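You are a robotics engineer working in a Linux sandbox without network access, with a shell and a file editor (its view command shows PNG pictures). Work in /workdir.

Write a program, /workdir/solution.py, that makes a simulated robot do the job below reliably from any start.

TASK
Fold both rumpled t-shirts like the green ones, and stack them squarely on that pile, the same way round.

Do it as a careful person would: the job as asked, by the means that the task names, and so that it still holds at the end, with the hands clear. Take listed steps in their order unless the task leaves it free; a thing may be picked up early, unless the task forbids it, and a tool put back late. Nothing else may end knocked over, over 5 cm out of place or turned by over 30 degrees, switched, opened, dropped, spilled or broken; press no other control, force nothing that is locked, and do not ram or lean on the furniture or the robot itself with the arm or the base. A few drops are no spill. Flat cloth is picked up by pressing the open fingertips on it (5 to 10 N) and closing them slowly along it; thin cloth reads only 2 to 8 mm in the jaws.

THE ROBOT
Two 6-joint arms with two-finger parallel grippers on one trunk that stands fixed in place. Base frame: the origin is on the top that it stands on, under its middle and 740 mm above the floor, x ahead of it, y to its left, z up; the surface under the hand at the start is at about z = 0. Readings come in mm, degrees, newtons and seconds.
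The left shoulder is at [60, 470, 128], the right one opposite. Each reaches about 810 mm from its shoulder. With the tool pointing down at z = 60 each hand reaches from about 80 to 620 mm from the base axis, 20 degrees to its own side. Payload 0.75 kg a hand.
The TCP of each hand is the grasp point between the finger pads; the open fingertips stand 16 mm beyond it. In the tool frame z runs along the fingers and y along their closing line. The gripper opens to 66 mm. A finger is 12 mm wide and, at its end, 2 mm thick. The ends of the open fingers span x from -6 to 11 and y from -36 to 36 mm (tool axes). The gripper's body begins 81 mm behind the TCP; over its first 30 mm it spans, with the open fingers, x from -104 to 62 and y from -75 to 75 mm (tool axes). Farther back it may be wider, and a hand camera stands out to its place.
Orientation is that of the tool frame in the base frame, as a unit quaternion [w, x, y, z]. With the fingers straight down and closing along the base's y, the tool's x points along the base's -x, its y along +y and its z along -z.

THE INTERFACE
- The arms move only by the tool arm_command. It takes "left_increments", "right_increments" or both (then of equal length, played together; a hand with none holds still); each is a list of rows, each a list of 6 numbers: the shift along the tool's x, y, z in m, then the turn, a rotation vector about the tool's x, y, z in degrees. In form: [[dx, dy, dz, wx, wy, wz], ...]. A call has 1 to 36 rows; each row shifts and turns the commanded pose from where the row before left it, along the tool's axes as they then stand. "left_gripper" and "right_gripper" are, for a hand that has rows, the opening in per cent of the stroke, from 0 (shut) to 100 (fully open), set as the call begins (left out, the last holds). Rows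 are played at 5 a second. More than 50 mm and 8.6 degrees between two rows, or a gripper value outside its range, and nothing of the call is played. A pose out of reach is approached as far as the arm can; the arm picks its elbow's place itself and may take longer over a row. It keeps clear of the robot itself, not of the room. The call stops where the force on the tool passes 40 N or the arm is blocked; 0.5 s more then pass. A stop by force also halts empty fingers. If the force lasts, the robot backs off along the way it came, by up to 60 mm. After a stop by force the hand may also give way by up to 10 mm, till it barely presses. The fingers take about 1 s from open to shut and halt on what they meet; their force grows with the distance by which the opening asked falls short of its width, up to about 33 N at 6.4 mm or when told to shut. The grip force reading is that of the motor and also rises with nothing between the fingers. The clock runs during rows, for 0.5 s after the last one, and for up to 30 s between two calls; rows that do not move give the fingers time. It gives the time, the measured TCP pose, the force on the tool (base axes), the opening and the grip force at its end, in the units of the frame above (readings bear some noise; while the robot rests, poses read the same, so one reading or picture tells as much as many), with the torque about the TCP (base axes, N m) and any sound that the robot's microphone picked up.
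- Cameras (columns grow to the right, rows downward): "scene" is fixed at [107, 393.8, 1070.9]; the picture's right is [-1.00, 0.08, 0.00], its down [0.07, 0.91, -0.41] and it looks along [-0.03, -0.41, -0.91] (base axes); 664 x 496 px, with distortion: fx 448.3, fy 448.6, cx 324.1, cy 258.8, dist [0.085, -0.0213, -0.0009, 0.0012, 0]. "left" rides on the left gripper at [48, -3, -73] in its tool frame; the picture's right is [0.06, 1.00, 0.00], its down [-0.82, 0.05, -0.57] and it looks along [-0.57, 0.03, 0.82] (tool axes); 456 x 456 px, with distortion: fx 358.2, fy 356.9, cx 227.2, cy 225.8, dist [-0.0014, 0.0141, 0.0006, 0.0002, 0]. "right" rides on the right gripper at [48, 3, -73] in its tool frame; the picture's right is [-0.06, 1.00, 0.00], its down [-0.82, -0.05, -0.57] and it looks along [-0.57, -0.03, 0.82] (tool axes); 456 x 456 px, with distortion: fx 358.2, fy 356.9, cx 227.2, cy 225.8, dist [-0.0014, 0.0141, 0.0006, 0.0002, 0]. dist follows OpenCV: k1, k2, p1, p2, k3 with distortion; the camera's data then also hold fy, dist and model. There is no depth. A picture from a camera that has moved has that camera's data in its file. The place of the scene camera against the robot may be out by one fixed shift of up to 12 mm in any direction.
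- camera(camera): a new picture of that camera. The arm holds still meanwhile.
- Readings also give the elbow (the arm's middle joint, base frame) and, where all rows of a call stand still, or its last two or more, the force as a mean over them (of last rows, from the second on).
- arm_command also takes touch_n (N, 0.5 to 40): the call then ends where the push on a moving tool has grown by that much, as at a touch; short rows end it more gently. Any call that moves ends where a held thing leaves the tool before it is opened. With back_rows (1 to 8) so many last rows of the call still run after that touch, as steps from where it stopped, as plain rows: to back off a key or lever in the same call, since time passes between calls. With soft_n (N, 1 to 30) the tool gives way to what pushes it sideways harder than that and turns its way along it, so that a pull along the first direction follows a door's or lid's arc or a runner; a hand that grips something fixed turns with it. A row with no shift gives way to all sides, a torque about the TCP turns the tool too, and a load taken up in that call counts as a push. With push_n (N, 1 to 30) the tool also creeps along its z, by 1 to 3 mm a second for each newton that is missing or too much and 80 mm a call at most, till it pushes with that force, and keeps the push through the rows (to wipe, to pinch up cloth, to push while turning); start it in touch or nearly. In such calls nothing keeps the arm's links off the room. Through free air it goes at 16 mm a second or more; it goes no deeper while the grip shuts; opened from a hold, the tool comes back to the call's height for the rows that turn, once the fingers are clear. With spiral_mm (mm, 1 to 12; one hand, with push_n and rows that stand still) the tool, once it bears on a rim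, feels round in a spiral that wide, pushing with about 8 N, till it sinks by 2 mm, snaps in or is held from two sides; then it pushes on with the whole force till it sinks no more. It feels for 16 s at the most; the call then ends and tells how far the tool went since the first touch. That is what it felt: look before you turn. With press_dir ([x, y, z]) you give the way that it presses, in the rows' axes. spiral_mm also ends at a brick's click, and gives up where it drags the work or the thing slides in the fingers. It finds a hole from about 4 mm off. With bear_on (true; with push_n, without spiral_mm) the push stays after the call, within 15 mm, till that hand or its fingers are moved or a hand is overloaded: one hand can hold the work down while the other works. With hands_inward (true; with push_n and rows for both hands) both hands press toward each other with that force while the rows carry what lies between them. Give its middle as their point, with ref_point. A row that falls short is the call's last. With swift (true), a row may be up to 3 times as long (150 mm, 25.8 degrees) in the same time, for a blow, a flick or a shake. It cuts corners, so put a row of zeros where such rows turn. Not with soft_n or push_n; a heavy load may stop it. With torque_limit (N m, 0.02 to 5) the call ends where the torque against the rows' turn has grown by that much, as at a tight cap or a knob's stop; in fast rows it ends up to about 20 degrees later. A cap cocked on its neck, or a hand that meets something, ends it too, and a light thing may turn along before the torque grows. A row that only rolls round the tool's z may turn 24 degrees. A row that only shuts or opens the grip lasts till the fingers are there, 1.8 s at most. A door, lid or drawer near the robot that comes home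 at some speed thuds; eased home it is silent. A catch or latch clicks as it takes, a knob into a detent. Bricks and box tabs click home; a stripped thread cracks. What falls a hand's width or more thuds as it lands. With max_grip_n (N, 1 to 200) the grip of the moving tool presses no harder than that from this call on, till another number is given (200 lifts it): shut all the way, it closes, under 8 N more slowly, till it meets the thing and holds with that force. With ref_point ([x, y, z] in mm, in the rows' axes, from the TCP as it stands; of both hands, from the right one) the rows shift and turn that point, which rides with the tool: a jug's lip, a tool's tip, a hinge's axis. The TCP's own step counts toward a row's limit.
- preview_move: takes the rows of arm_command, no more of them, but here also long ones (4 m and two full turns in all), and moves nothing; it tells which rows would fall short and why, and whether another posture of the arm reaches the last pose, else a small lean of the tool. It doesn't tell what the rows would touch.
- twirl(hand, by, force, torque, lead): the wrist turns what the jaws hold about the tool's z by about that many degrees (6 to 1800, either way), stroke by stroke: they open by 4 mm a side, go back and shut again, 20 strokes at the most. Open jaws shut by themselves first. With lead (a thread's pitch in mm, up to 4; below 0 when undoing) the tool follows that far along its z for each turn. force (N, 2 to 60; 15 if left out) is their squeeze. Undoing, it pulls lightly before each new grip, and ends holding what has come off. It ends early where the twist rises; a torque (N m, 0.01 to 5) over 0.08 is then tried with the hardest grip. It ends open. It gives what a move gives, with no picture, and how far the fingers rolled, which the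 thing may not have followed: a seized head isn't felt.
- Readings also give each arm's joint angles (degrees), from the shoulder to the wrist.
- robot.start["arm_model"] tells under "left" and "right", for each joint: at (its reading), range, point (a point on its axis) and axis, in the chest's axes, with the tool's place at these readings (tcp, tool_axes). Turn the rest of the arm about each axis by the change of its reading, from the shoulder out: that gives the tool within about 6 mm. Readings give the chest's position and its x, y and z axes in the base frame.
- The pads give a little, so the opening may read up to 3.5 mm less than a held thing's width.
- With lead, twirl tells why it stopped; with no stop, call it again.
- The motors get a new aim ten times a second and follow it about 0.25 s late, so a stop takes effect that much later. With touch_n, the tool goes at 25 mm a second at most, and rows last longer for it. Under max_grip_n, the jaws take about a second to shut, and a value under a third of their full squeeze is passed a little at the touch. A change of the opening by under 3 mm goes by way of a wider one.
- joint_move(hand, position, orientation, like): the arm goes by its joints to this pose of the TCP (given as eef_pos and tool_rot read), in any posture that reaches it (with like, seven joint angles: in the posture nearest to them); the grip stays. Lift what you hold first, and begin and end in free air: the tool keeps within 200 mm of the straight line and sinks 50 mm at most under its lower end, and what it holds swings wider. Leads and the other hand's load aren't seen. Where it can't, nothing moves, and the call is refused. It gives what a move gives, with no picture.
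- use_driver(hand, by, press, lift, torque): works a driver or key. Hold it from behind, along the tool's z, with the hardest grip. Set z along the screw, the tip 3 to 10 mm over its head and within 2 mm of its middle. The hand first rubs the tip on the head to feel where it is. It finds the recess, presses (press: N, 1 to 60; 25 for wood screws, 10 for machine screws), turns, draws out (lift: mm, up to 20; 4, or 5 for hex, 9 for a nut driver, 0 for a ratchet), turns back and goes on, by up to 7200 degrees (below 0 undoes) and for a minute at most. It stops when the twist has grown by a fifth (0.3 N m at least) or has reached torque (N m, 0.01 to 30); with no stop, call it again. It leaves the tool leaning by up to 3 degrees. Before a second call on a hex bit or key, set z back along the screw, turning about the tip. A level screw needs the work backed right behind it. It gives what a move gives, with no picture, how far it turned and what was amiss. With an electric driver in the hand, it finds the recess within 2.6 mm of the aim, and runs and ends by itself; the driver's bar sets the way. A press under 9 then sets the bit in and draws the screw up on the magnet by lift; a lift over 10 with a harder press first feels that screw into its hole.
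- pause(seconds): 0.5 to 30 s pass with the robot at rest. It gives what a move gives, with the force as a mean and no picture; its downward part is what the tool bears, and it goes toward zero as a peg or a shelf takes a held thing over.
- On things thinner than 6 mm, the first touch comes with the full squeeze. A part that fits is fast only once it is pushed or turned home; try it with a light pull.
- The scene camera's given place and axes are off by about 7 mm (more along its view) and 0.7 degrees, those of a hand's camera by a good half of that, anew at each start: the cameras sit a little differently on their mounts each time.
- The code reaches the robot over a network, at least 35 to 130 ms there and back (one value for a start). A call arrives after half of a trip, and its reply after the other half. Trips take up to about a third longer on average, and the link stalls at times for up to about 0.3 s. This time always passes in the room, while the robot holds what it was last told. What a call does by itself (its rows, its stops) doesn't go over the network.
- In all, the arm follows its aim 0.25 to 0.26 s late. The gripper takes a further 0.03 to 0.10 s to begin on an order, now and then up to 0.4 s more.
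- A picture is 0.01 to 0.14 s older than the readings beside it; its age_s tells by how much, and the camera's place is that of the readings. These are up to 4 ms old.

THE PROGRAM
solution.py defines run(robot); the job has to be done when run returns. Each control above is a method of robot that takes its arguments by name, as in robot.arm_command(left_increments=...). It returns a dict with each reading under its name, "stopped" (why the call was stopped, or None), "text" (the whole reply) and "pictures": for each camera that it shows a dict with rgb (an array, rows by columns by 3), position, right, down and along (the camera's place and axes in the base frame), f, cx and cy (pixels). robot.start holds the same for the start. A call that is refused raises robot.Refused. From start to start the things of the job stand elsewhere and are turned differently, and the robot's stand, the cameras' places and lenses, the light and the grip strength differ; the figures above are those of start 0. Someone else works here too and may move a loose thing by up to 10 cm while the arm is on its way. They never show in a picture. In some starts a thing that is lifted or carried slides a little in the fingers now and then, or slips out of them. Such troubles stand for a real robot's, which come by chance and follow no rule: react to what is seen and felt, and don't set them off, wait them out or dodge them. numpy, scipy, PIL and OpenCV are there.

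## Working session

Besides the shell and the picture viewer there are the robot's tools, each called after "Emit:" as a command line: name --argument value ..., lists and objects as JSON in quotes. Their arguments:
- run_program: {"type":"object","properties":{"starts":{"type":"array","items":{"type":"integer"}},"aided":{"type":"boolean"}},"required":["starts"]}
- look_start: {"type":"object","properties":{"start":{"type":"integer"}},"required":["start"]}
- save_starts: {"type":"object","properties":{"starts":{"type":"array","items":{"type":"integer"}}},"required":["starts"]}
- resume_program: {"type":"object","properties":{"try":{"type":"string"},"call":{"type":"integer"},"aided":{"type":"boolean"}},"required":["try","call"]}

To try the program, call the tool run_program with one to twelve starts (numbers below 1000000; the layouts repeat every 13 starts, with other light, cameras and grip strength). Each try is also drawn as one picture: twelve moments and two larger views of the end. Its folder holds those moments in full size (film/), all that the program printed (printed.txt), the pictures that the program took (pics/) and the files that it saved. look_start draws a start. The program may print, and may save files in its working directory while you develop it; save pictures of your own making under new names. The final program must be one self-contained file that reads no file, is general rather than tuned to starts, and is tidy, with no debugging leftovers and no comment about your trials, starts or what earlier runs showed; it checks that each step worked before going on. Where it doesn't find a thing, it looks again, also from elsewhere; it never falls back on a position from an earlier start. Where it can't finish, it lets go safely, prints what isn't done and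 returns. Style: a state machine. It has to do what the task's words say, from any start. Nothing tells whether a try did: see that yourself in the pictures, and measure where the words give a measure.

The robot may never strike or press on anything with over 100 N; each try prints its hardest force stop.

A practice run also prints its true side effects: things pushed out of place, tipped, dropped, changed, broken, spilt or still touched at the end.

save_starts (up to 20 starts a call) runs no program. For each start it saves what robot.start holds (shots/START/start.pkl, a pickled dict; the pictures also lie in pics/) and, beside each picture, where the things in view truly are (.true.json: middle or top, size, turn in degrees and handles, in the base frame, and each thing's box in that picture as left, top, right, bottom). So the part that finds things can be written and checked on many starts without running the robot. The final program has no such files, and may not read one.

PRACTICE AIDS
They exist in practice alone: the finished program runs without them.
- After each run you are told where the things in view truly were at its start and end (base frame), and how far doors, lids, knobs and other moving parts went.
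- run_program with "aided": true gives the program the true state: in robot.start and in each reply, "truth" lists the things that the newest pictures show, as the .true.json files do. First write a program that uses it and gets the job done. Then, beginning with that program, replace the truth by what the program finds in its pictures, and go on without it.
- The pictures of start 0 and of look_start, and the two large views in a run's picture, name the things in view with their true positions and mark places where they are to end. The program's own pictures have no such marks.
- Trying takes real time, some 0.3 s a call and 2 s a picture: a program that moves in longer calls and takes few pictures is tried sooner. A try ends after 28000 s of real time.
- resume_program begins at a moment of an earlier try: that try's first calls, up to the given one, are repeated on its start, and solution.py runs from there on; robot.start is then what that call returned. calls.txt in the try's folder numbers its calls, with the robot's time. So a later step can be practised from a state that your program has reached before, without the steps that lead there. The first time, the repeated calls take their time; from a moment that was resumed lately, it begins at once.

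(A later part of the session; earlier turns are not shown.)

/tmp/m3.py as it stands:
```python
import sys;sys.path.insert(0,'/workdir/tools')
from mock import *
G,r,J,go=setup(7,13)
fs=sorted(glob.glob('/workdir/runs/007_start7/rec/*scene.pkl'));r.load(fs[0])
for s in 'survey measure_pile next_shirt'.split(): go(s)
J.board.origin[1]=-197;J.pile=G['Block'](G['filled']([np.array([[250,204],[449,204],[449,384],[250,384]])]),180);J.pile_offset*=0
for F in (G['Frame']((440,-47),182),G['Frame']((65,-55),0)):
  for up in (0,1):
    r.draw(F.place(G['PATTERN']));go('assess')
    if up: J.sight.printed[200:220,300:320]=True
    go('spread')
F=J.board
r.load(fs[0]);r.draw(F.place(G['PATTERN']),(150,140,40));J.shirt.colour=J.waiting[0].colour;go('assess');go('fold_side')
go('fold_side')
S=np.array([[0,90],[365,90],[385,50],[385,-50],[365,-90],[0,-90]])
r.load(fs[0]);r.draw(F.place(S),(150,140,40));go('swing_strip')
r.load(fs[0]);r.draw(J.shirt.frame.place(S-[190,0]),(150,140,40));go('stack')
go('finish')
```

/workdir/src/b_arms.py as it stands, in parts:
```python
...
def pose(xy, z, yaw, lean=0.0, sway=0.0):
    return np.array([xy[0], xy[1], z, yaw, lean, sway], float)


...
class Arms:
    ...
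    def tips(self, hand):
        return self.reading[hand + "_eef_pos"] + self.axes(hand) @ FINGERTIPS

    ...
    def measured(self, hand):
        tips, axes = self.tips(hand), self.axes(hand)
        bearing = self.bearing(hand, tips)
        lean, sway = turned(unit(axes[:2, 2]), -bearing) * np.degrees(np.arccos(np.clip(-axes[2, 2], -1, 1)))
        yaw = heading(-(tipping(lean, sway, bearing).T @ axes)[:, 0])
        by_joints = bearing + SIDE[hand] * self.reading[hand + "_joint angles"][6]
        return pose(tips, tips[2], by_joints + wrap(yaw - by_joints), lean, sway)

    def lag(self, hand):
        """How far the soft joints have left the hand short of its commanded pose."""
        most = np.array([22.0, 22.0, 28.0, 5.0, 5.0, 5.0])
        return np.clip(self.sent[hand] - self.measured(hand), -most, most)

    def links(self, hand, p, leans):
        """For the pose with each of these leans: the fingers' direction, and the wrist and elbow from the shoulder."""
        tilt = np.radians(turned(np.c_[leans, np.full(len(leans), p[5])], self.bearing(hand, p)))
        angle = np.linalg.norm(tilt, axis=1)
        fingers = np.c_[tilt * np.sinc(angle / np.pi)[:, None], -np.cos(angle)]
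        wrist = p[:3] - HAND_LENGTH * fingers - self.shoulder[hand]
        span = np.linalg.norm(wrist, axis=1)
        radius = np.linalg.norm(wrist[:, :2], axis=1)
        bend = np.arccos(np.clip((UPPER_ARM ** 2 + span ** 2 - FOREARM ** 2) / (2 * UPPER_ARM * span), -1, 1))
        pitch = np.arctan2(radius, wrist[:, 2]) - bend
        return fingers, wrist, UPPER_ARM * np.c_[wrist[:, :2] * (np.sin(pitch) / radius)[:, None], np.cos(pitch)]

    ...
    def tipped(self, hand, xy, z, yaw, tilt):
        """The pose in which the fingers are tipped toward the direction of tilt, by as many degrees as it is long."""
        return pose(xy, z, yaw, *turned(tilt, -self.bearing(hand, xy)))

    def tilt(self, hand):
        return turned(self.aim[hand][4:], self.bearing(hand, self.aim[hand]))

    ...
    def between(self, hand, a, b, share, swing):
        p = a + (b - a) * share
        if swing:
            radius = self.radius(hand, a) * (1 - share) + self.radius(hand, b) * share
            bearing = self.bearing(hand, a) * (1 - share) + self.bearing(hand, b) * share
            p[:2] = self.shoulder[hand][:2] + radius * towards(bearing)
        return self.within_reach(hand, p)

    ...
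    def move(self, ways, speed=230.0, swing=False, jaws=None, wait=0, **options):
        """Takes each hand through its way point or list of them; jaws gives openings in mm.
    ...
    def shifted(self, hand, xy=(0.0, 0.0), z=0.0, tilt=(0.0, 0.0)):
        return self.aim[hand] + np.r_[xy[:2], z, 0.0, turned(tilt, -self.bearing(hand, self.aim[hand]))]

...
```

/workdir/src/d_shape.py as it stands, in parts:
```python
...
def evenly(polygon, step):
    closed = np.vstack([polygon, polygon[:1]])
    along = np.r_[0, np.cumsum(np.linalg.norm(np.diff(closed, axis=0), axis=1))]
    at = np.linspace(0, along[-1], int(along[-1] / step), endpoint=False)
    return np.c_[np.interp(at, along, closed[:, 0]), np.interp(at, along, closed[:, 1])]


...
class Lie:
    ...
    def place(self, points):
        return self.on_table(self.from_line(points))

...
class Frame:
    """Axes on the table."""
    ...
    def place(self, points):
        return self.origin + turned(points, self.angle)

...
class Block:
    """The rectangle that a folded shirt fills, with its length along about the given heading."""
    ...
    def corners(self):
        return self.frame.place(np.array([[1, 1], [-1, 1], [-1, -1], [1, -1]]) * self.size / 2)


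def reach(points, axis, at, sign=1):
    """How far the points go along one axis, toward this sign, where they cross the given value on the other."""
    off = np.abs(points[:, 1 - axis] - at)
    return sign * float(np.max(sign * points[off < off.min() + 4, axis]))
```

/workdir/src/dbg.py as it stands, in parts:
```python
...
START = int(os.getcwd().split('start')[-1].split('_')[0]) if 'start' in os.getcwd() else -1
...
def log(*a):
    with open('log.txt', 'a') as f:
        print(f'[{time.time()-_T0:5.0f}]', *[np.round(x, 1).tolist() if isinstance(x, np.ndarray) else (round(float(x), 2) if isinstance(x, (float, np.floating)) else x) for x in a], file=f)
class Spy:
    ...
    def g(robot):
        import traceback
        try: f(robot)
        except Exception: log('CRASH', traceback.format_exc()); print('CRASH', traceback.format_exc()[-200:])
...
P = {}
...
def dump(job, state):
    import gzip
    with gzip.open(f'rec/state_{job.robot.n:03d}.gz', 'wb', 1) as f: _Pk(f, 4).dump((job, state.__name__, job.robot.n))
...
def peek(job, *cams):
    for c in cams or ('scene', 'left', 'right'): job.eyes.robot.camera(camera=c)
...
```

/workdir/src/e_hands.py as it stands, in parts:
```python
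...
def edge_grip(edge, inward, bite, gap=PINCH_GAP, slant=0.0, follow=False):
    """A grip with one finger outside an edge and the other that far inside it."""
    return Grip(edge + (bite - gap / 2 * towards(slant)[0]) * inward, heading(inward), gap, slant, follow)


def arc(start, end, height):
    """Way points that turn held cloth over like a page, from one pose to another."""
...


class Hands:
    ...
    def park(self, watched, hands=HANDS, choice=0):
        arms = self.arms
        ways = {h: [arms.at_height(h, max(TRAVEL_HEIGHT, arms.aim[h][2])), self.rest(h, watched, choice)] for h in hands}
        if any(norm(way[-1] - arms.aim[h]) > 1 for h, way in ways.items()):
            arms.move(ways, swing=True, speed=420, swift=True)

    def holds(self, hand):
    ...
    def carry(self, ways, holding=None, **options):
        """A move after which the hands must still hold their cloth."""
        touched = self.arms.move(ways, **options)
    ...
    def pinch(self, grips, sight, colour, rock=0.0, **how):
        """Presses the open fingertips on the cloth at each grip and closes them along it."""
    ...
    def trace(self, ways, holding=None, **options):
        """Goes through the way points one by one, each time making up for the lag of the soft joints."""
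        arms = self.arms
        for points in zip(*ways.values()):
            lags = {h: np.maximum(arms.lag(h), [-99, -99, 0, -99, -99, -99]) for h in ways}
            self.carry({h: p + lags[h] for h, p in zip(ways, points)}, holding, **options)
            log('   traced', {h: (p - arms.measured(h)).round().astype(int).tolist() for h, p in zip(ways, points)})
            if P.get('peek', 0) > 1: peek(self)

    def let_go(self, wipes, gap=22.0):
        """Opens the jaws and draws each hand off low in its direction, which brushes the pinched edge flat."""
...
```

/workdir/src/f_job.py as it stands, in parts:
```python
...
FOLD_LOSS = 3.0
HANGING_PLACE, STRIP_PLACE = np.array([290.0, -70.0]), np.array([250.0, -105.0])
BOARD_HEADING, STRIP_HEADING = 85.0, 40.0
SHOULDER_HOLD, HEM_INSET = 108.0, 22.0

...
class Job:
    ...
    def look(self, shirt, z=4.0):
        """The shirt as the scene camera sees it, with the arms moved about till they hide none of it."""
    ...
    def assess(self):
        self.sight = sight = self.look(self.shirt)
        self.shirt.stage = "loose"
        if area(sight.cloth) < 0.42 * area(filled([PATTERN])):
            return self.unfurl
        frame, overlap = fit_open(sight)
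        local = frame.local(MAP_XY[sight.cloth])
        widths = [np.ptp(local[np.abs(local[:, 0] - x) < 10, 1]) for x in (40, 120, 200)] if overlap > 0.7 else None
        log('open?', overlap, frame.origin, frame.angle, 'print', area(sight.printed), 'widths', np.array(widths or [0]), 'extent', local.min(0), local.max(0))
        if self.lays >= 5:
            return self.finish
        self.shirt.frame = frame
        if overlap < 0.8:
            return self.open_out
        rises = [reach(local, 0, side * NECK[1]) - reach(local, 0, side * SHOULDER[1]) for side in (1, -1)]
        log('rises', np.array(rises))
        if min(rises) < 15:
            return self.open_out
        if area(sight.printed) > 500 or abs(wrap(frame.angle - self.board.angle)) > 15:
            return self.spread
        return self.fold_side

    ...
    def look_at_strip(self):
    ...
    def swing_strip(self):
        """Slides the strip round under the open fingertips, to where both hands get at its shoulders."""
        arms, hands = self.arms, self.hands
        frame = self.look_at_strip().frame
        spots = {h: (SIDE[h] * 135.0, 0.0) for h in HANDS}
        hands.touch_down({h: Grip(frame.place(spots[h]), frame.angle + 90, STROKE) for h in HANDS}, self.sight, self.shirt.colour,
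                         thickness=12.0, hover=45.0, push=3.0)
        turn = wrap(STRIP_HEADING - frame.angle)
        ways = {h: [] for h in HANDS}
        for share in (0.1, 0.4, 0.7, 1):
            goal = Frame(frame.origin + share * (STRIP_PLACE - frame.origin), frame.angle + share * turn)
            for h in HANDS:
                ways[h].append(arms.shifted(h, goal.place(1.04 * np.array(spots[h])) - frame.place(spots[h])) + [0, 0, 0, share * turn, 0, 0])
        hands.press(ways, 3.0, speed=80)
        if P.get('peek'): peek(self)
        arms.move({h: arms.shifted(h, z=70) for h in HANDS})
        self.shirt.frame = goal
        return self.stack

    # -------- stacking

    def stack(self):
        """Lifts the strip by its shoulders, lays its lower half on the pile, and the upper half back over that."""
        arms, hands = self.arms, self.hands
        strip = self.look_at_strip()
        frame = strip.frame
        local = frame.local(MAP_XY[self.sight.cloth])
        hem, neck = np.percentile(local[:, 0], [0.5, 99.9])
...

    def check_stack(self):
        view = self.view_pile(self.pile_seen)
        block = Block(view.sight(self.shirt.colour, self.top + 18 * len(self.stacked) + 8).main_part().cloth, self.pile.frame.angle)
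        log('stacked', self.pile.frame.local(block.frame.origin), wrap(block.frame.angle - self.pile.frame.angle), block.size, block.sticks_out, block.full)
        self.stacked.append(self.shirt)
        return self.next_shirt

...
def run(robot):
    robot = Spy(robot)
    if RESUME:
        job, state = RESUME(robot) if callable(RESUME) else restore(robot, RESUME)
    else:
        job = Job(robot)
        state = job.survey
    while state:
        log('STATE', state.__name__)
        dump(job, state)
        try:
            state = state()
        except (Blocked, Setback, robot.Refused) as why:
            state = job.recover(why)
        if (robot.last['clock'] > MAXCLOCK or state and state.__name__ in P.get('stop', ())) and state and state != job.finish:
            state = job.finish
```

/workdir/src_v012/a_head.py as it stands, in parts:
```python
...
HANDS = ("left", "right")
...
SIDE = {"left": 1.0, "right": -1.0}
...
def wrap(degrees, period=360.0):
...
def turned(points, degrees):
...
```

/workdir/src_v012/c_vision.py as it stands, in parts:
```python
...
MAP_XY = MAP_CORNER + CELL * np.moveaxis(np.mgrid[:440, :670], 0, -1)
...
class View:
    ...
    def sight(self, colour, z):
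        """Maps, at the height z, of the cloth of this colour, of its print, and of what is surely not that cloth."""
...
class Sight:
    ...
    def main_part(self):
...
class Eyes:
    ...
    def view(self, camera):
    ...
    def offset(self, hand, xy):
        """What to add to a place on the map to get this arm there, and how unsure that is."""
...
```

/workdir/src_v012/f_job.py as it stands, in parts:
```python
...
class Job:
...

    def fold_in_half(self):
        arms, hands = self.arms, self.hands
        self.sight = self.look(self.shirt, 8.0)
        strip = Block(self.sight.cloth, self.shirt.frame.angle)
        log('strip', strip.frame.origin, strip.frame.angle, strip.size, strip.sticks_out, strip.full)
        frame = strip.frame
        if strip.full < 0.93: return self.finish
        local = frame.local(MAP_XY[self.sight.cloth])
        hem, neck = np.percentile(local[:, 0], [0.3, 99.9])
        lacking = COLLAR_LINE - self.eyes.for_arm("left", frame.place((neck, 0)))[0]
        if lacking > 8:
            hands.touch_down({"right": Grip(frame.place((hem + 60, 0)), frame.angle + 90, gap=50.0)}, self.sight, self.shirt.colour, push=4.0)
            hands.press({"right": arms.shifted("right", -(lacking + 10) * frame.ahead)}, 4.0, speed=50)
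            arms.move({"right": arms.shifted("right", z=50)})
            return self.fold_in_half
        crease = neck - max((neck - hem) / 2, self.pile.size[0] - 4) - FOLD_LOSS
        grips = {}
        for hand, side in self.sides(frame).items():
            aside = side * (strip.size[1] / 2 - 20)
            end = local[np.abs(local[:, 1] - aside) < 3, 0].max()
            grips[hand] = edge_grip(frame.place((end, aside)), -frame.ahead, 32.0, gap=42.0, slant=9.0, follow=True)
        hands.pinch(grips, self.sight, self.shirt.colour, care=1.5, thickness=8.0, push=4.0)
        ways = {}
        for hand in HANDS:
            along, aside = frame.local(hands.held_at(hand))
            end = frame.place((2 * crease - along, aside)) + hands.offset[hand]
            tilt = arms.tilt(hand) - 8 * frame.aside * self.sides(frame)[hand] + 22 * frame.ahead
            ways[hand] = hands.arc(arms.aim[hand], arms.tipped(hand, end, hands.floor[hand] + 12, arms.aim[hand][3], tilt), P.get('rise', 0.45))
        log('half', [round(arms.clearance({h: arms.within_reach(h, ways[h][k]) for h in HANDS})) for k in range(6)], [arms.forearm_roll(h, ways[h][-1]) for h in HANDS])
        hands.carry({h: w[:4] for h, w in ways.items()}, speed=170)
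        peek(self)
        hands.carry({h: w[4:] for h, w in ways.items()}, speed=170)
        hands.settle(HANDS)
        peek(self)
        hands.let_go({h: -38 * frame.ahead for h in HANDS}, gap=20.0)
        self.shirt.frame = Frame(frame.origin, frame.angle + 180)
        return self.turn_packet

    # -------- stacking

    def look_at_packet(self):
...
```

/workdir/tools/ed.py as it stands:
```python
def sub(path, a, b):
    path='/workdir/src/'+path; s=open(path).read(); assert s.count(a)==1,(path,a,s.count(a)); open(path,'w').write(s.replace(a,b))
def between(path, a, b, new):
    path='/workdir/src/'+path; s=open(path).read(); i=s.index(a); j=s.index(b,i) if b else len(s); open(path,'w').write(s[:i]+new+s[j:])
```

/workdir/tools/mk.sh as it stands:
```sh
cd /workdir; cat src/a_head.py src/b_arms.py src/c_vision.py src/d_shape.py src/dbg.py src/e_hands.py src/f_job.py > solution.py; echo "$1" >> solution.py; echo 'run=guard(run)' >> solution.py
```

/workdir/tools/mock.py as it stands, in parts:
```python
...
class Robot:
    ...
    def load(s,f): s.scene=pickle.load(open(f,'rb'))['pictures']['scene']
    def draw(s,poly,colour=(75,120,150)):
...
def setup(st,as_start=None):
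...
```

```bash
cd /workdir; grep -A12 '"folded green' shots/7/pics/000_scene.true.json | head -0; python3 -c "
import json
for t in json.load(open('shots/7/pics/000_scene.true.json'))['things']:
    if 'shirt' in t['name']: print(t)"
python3 - <<'E'
exec(open('tools/ed.py').read())
J='f_job.py';H='e_hands.py'
sub('b_arms.py','[22.0, 22.0, 28.0,','[22.0, 22.0, 42.0,')
sub('b_arms.py','    def links(','''    def resync(self, hand):
        """Stops and presses shift the robot's commanded pose; at rest in free air it lies just above the reading."""
        self.sent[hand] = self.measured(hand) + [0, 0, 5, 0, 0, 0]

    def links(''')
sub(H,"            arms.move(ways, swing=True, speed=420, swift=True)\n","""            arms.move(ways, swing=True, speed=420, swift=True, wait=1)
            for h in hands:
                log('   resync', h, arms.lag(h))
                arms.resync(h)
""")
sub(H,"lags = {h: np.maximum(arms.lag(h), [-99, -99, 0, -99, -99, -99]) for h in ways}","lags = {h: arms.lag(h) if arms.tips(h)[2] > self.floor[h] + 3 else pose((0, 0), 10, 0) for h in ways}")
sub(J,"        self.shirt.frame = goal\n        return self.stack\n","        self.shirt.frame = goal\n        return self.fold_in_half\n")
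between(J,"    # -------- stacking","    def check_stack",'''    def fold_in_half(self):
        """Takes the strip by its shoulders, draws it away from the trunk, and turns its upper half over onto the lower."""
        arms, hands = self.arms, self.hands
        frame = self.look_at_strip().frame
        local = frame.local(MAP_XY[self.sight.cloth])
        hem, neck = np.median([reach(local, 0, v, -1) for v in (-50, 0, 50)]), local[:, 0].max()
        grips = {}
        for h in HANDS:
            aside = reach(local, 1, neck - 70, SIDE[h]) - SIDE[h] * 22
            grips[h] = edge_grip(frame.place((reach(local, 0, aside), aside)), -frame.ahead, 33.0, gap=43.0, slant=7.0, follow=True)
        hands.pinch(grips, self.sight, self.shirt.colour, care=3.0, thickness=8.0, push=4.0, twists=(-130, 130))
        overlap = np.clip(2 * (self.pile.size[0] - 4) - (neck - hem) + 11, 8, 35)
        ways = {}
        for h, grip in grips.items():
            along, aside = frame.local(grip.held)
            towed = arms.measured(h) + np.r_[TOW * frame.ahead, 25, 0, 0, 0]
            end = frame.place((TOW + hem - overlap + neck - along, aside - SIDE[h])) + hands.offset[h]
            end = arms.tipped(h, end, hands.floor[h] + 20, arms.aim[h][3], arms.tilt(h) + 25 * frame.ahead)
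            ways[h] = [towed] + arc(towed, end, 105.0)
        log('half', hem, neck, overlap, {h: frame.local(g.held).round().tolist() for h, g in grips.items()})
        hands.trace(ways, speed=170)
        if P.get('peek'): peek(self)
        hands.let_go({h: -40 * frame.ahead for h in HANDS})
        self.shirt.frame = Frame(frame.origin, frame.angle + 180)
        return self.stack

    # -------- stacking

    def stack(self):
        """Takes the folded shirt by both sides near its open end, and drapes it onto the pile from the far edge."""
        arms, hands = self.arms, self.hands
        self.sight = self.look(self.shirt, 12.0)
        packet = Block(self.sight.cloth, self.shirt.frame.angle)
        log('packet', packet.frame.origin, packet.frame.angle, packet.size, packet.sticks_out, packet.full)
        frame = packet.frame
        local = frame.local(MAP_XY[self.sight.cloth])
        along = packet.size[0] / 2 - 40
        grips = {h: edge_grip(frame.place((along, reach(local, 1, along, -SIDE[h]))), SIDE[h] * frame.aside,
                              P.get('bite', 33.0), gap=P.get('bite', 33.0) + 12, slant=13.0, follow=True) for h in HANDS}
        hands.pinch(grips, self.sight, self.shirt.colour, rock=12.0, care=10.0, thickness=12.0, hover=40.0, push=4.0, twists=(-40, 140))
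        goal = Frame(self.pile.frame.origin + self.pile_offset, self.pile.frame.angle)
        turn = wrap(goal.angle - frame.angle)
        drop, top = along + packet.size[0] / 2, self.top + 20 * len(self.stacked)
        start, tilts = dict(arms.aim), {h: arms.tilt(h) for h in HANDS}

        def stations(*rows):
            ways = {h: [] for h in HANDS}
            for (back, up), h in itertools.product(rows, HANDS):
                xy = goal.place(frame.local(grips[h].held) - (back * drop, 0)) + hands.offset[h] - hands.offset[self.carrier]
                p = arms.tipped(h, xy, top + 18 + up * drop, start[h][3] + turn, turned(tilts[h], turn))
                p[5] *= h == self.carrier
                ways[h].append(p)
            return ways

        hands.carry({h: [arms.shifted(h, -0.1 * drop * frame.ahead, 0.5 * drop), arms.shifted(h, -0.6 * drop * frame.ahead, top + drop + 25)]
                     for h in HANDS}, speed=150)
        if P.get('peek'): peek(self)
        hands.trace(stations((0.8, 1)), speed=170, wait=1)
        if P.get('peek'): peek(self)
        hands.trace(stations((0.65, 0.7), (0.3, 0.45)), speed=120)
        if P.get('peek'): peek(self, 'scene')
        hands.trace(stations((0.05, 0.2), (0, 0.05), (0, 0)), speed=120)
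        if P.get('peek'): peek(self)
        hands.let_go({h: -35 * SIDE[h] * goal.aside for h in HANDS}, gap=26.0)
        hands.park(evenly(self.pile.corners(), 30.0), ["right"])
        return self.check_stack

''')
sub(J,"SHOULDER_HOLD, HEM_INSET = 108.0, 22.0","SHOULDER_HOLD, TOW = 110.0 + 14 * (START % 2), 80.0")
sub(J,"        dump(job, state)\n","        dump(job, state)\n        P['peek'] = P.get('peeks', {}).get(state.__name__, 0)\n")
sub(J,"if self.lays >= 5:","if self.lays >= 7:")
E
python3 - <<'E'
s=open('/tmp/m3.py').read()
s=s.replace("go('stack')","go('fold_in_half')\nr.load(fs[0]);r.draw(J.shirt.frame.place([[-80,90],[115,90],[115,-90],[-80,-90]]),(150,140,40));go('stack')")
open('/tmp/m3.py','w').write(s)
E
sh tools/mk.sh "LIMIT=1;MAXCLOCK=290"; python3 /tmp/m3.py; grep -e pinch\  -e half /tmp/mock_start13/log.txt | tail -5
```

```text
{'name': 'yellow t-shirt', 'centre': [319.0, -372.0, 22.0], 'corners': [[409.0, -409.0, 10.0], [305.0, -267.0, 14.0], [212.0, -354.0, 12.0], [338.0, -477.0, 14.0]], 'top_z': 60.0, 'own_corners': [[351.0, -351.0, 6.0], [370.0, -361.0, 2.0], [297.0, -320.0, 3.0], [392.0, -418.0, 1.0]], 'lies_open': 0.25, 'neck': [277.0, -391.0, 4.0], 'box': [316, 377, 395, 469]}
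{'name': 'blue t-shirt', 'centre': [73.0, 216.0, 22.0], 'corners': [[166.0, 255.0, 7.0], [34.0, 322.0, 13.0], [-21.0, 200.0, 4.0], [159.0, 122.0, 2.0]], 'top_z': 59.0, 'own_corners': [[157.0, 193.0, 2.0], [106.0, 293.0, 1.0], [46.0, 300.0, 1.0], [147.0, 120.0, 1.0]], 'lies_open': 0.26, 'neck': [16.0, 239.0, 2.0], 'box': [304, 156, 370, 230]}
{'name': 'folded green t-shirt', 'centre': [350.0, 294.0, 30.0], 'size': [180.0, 199.0, 20.0], 'yaw': 91.0, 'tilt': 0, 'foot_top_z': [20.0, 41.0], 'box': [399, 161, 471, 226]}
{'name': 'folded green t-shirt', 'centre': [344.0, 288.0, 10.0], 'size': [180.0, 199.0, 20.0], 'yaw': 89.0, 'tilt': 0, 'foot_top_z': [-2.0, 22.0], 'box': [395, 173, 455, 231]}
survey -> measure_pile sim 1 cpu 0.3
measure_pile -> next_shirt sim 8 cpu 0.4
next_shirt -> make_room sim 0 cpu 0.0
assess -> spread sim 2 cpu 0.2
   WARN clear 77 strain 3 twist 120 roll 0 {'left': [345.0, -243.0, 348.0, -185.0, 106.0, -0.0], 'right': [102.0, -222.0, 348.0, -5.0, -1.0, 0.0]}
spread -> assess sim 23 cpu 0.9
assess -> spread sim 4 cpu 0.3
spread -> assess sim 22 cpu 0.9
assess -> spread sim 4 cpu 0.3
spread -> assess sim 22 cpu 1.0
assess -> spread sim 4 cpu 0.3
   WARN clear 77 strain 3 twist 120 roll 0 {'left': [343.0, -244.0, 348.0, -185.0, 106.0, 0.0], 'right': [99.0, -219.0, 348.0, -5.0, -1.0, 0.0]}
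spread -> assess sim 23 cpu 0.8
assess -> fold_side sim 4 cpu 0.3
fold_side -> fold_side sim 17 cpu 0.5
fold_side -> swing_strip sim 19 cpu 0.7
swing_strip -> fold_in_half sim 13 cpu 0.6
   WARN clear -16 strain 0 twist 123 roll 45 {'left': [139.0, -109.0, 37.0, -50.0, 7.0, 25.0], 'right': [223.0, -212.0, 37.0, -65.0, 28.0, 13.0]}
   WARN clear -16 strain 0 twist 123 roll 51 {'left': [139.0, -109.0, 21.0, -50.0, 7.0, 25.0], 'right': [223.0, -212.0, 22.0, -65.0, 28.0, 13.0]}
   WARN clear -16 strain 0 twist 123 roll 51 {'left': [139.0, -109.0, 21.0, -50.0, 7.0, 25.0], 'right': [223.0, -212.0, 22.0, -65.0, 28.0, 13.0]}
   WARN clear -28 strain 0 twist 124 roll 52 {'left': [123.0, -122.0, 21.0, -50.0, 8.0, 25.0], 'right': [208.0, -225.0, 22.0, -65.0, 28.0, 13.0]}
   WARN clear -41 strain 0 twist 125 roll 44 {'left': [108.0, -135.0, 21.0, -50.0, 11.0, 25.0], 'right': [193.0, -238.0, 22.0, -65.0, 20.0, 13.0]}
   WARN clear -45 strain 0 twist 126 roll 28 {'left': [99.0, -143.0, 91.0, -50.0, 17.0, 25.0], 'right': [183.0, -246.0, 92.0, -65.0, -1.0, 13.0]}
fold_in_half -> stack sim 22 cpu 0.8
   WARN clear -37 strain 0 twist 126 roll 28 {'left': [380.0, 470.0, 200.0, 0.0, 0.0, 0.0], 'right': [380.0, -470.0, 200.0, 0.0, 0.0, 0.0]}
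   WARN clear 7 strain 0 twist 106 roll 25 {'left': [417.0, 351.0, 213.0, -0.0, 8.0, -24.0], 'right': [417.0, 230.0, 213.0, -0.0, 86.0, 0.0]}
stack -> check_stack sim 30 cpu 0.9
finish -> None sim 1 cpu 0.1
[    7] pinch {'left': [37.0, 108.0, 22.0, -95.0, 20.0, 2.0], 'right': [89.0, -164.0, 22.0, 85.0, 0.0, -3.0]} 26.21
[    7] pinch {'left': [251.0, 126.0, 22.0, -95.0, 0.0, 0.0], 'right': [227.0, -142.0, 22.0, 85.0, 0.0, 0.0]} 36.64
[    8] pinch {'left': [342.0, 58.0, 22.0, -50.0, 21.0, -5.0], 'right': [430.0, -46.0, 22.0, -65.0, 2.0, 21.0]} 27.64
[    8] half -190.88 193.83 22.29 {'left': [152.0, 69.0], 'right': [152.0, -69.0]}
[    9] pinch {'left': [143.0, -92.0, 22.0, 40.0, 11.0, 7.0], 'right': [245.0, -215.0, 22.0, 40.0, 3.0, 13.0]} 38.66
```

```bash
cd /workdir; python3 - <<'E'
exec(open('tools/ed.py').read())
J='f_job.py';H='e_hands.py'
between(J,"        overlap = np.clip(2 *","        hands.trace(ways, speed=170)",'''        overlap = np.clip(2 * (self.pile.size[0] - 4) - (neck - hem) + 11, 8, 35)
        start = {h: arms.measured(h) for h in HANDS}
        hands.carry({h: [arms.shifted(h, along * frame.ahead - 2 * SIDE[h] * frame.aside, up) for along, up in ((25, 35), (125, 115))]
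                     for h in HANDS}, speed=150)
        local = frame.local(MAP_XY[self.eyes.view("scene").sight(self.shirt.colour, 8.0).main_part().cloth])
        drawn = np.median([reach(local, 0, v, -1) for v in (-50, 0, 50)]) - hem
        middle = np.mean([reach(local, 1, hem + drawn + 45, side) for side in (1, -1)])
        ways = {}
        for h, grip in grips.items():
            along, aside = frame.local(grip.held)
            end = frame.place((drawn + hem - overlap + neck - along, middle + aside - SIDE[h])) + hands.offset[h]
            end = arms.tipped(h, end, hands.floor[h] + 20, arms.aim[h][3], arms.tilt(h) + 12 * frame.ahead)
            ways[h] = arc(start[h] + np.r_[drawn * frame.ahead, 0, 0, 0, 0], end, 115.0)[1:]
        log('half', hem, neck, overlap, 'drawn', drawn, middle, {h: frame.local(g.held).round().tolist() for h, g in grips.items()})
''')
sub(J,"SHOULDER_HOLD, TOW = 110.0 + 14 * (START % 2), 80.0","SHOULDER_HOLD = 110.0 + 14 * (START % 2)")
sub(J,"85.0, 40.0","85.0, 15.0")
sub(J,"[250.0, -105.0]","[228.0, -115.0]")
E
sh tools/mk.sh "LIMIT=1;MAXCLOCK=290"; python3 /tmp/m3.py | tail -12; grep -e pinch\  -e half /tmp/mock_start13/log.txt | tail -4
```

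```text
   WARN clear 0 strain 0 twist 65 roll 30 {'left': [220.0, -47.0, 124.0, -75.0, 17.0, -1.0], 'right': [254.0, -179.0, 124.0, 105.0, 18.0, 18.0]}
   WARN clear -27 strain 0 twist 45 roll 25 {'left': [113.0, -74.0, 98.0, -75.0, 18.0, 8.0], 'right': [148.0, -210.0, 99.0, 105.0, 2.0, 10.0]}
   WARN clear -40 strain 0 twist 30 roll 18 {'left': [53.0, -90.0, 39.0, -75.0, 18.0, 13.0], 'right': [87.0, -227.0, 41.0, 105.0, 5.0, 5.0]}
   WARN clear -40 strain 0 twist 21 roll 19 {'left': [53.0, -90.0, 21.0, -75.0, 18.0, 13.0], 'right': [87.0, -228.0, 24.0, 105.0, 8.0, 5.0]}
   WARN clear -40 strain 0 twist 21 roll 19 {'left': [53.0, -90.0, 21.0, -75.0, 18.0, 13.0], 'right': [87.0, -228.0, 24.0, 105.0, 8.0, 5.0]}
   WARN clear -45 strain 0 twist 18 roll 19 {'left': [33.0, -95.0, 21.0, -75.0, 18.0, 13.0], 'right': [68.0, -233.0, 24.0, 105.0, 7.0, 5.0]}
   WARN clear -38 strain 0 twist 20 roll 19 {'left': [14.0, -100.0, 21.0, -75.0, 18.0, 13.0], 'right': [48.0, -238.0, 25.0, 105.0, 7.0, 5.0]}
   WARN clear -34 strain 0 twist 21 roll 17 {'left': [2.0, -103.0, 91.0, -75.0, 18.0, 13.0], 'right': [37.0, -241.0, 95.0, 105.0, -6.0, 5.0]}
fold_in_half -> stack sim 23 cpu 1.3
   WARN clear -32 strain 0 twist 21 roll 16 {'left': [380.0, 470.0, 200.0, 0.0, 0.0, 0.0], 'right': [380.0, -470.0, 200.0, 0.0, 0.0, 0.0]}
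stack -> check_stack sim 33 cpu 1.6
finish -> None sim 1 cpu 0.1
[   11] pinch {'left': [251.0, 126.0, 22.0, -95.0, 0.0, 0.0], 'right': [227.0, -142.0, 22.0, 85.0, 0.0, 0.0]} 36.64
[   12] pinch {'left': [381.0, -5.0, 22.0, -75.0, 17.0, -13.0], 'right': [417.0, -138.0, 22.0, 105.0, 8.0, 30.0]} 18.39
[   13] half -193.38 194.67 18.95 drawn 0.0 -0.06 {'left': [151.0, 70.0], 'right': [152.0, -70.0]}
[   13] pinch {'left': [139.0, -56.0, 22.0, 15.0, 13.0, 1.0], 'right': [178.0, -212.0, 22.0, 195.0, 10.0, 8.0]} 40.54
```

```bash
cd /workdir; python3 - <<'E'
exec(open('tools/ed.py').read())
J='f_job.py';H='e_hands.py'
sub(J,"        middle = np.mean(","        log('drawn', drawn); drawn = drawn if 140 < drawn < 250 else 190\n        middle = np.mean(")
sub(J,"twists=(-40, 140))","twists=(-70, 115))")
E
sh tools/mk.sh "LIMIT=1;MAXCLOCK=290"; python3 /tmp/m3.py | tail -8; grep -e pinch\  -e half /tmp/mock_start13/log.txt | tail -4
cat > /tmp/m4.py <<'E'
import sys;sys.path.insert(0,'/workdir/tools')
from mock import *
G,r,J,go=setup(7,13)
fs=sorted(glob.glob('/workdir/runs/007_start7/rec/*scene.pkl'));r.load(fs[0])
for s in 'survey measure_pile next_shirt make_room assess unfurl'.split(): go(s)
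r.load(fs[-1]);go('assess');go('open_out')
E
python3 /tmp/m4.py
```

```text
spread -> assess sim 23 cpu 0.9
assess -> fold_side sim 4 cpu 0.3
fold_side -> fold_side sim 17 cpu 0.5
fold_side -> swing_strip sim 19 cpu 0.8
swing_strip -> fold_in_half sim 14 cpu 0.6
fold_in_half -> stack sim 22 cpu 0.8
stack -> check_stack sim 30 cpu 0.8
finish -> None sim 1 cpu 0.1
[    8] pinch {'left': [251.0, 126.0, 22.0, -95.0, 0.0, 0.0], 'right': [227.0, -142.0, 22.0, 85.0, 0.0, 0.0]} 36.64
[    8] pinch {'left': [381.0, -5.0, 22.0, -75.0, 17.0, -13.0], 'right': [417.0, -138.0, 22.0, 105.0, 8.0, 30.0]} 18.39
[    9] half -193.38 194.67 18.95 drawn 190 0.04 {'left': [151.0, 70.0], 'right': [152.0, -70.0]}
[    9] pinch {'left': [139.0, -56.0, 22.0, 15.0, 13.0, 1.0], 'right': [178.0, -212.0, 22.0, 15.0, 10.0, 8.0]} 40.54
survey -> measure_pile sim 1 cpu 0.3
measure_pile -> next_shirt sim 8 cpu 0.4
next_shirt -> make_room sim 0 cpu 0.0
make_room -> make_room sim 12 cpu 0.4
assess -> unfurl sim 1 cpu 0.1Traceback (most recent call last):
  File "/tmp/m4.py", line 5, in <module>
    for s in 'survey measure_pile next_shirt make_room assess unfurl'.split(): go(s)
                                                                               ~~^^^
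  File "/workdir/tools/mock.py", line 66, in go
    try: nx=getattr(J,name)();nx=nx and nx.__name__
            ~~~~~~~~~~~~~~~^^
  File "/workdir/solution.py", line 1097, in unfurl
    hands.pinch(grip, self.sight, colour, care=0.2, thickness=6.0, hover=55.0, gap=44.0)
    ~~~~~~~~~~~^^^^^^^^^^^^^^^^^^^^^^^^^^^^^^^^^^^^^^^^^^^^^^^^^^^^^^^^^^^^^^^^^^^^^^^^^
  File "/workdir/solution.py", line 907, in pinch
    self.touch_down(grips, sight, colour, **how)
    ~~~~~~~~~~~~~~~^^^^^^^^^^^^^^^^^^^^^^^^^^^^^
  File "/workdir/solution.py", line 871, in touch_down
    poses, _ = self.postures(grips, care, **limits)
               ~~~~~~~~~~~~~^^^^^^^^^^^^^^^^^^^^^^^
  File "/workdir/solution.py", line 854, in postures
    return arms.best_postures({h: arms.postures(h, self.eyes.for_arm(h, g.centre), g.closing, care, g.slant, **limits)
                                  ~~~~~~~~~~~~~^^^^^^^^^^^^^^^^^^^^^^^^^^^^^^^^^^^^^^^^^^^^^^^^^^^^^^^^^^^^^^^^^^^^^^^
TypeError: Arms.postures() got an unexpected keyword argument 'gap'
```

```bash
cd /workdir; sed -i 's/hover=55.0, gap=44.0)/hover=55.0)/' src/f_job.py; sh tools/mk.sh "LIMIT=1;MAXCLOCK=310;P=dict(peeks=dict(spread=1,fold_in_half=1,stack=1))"; python3 /tmp/m4.py
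```

```text
survey -> measure_pile sim 1 cpu 0.3
measure_pile -> next_shirt sim 8 cpu 0.4
next_shirt -> make_room sim 0 cpu 0.0
make_room -> make_room sim 12 cpu 0.4
assess -> unfurl sim 1 cpu 0.1
   WARN clear 100 strain 0 twist 16 roll 0 {'left': [300.0, -160.0, 500.0, -53.0, 95.0, 0.0], 'right': [380.0, -470.0, 200.0, 0.0, 0.0, 0.0]}
   WARN clear -16 strain 0 twist 13 roll 29 {'right': [161.0, 119.0, 32.0, 93.0, 39.0, 9.0]}
unfurl -> assess sim 47 cpu 1.6
assess -> open_out sim 3 cpu 0.4
open_out -> assess sim 20 cpu 1.5
```

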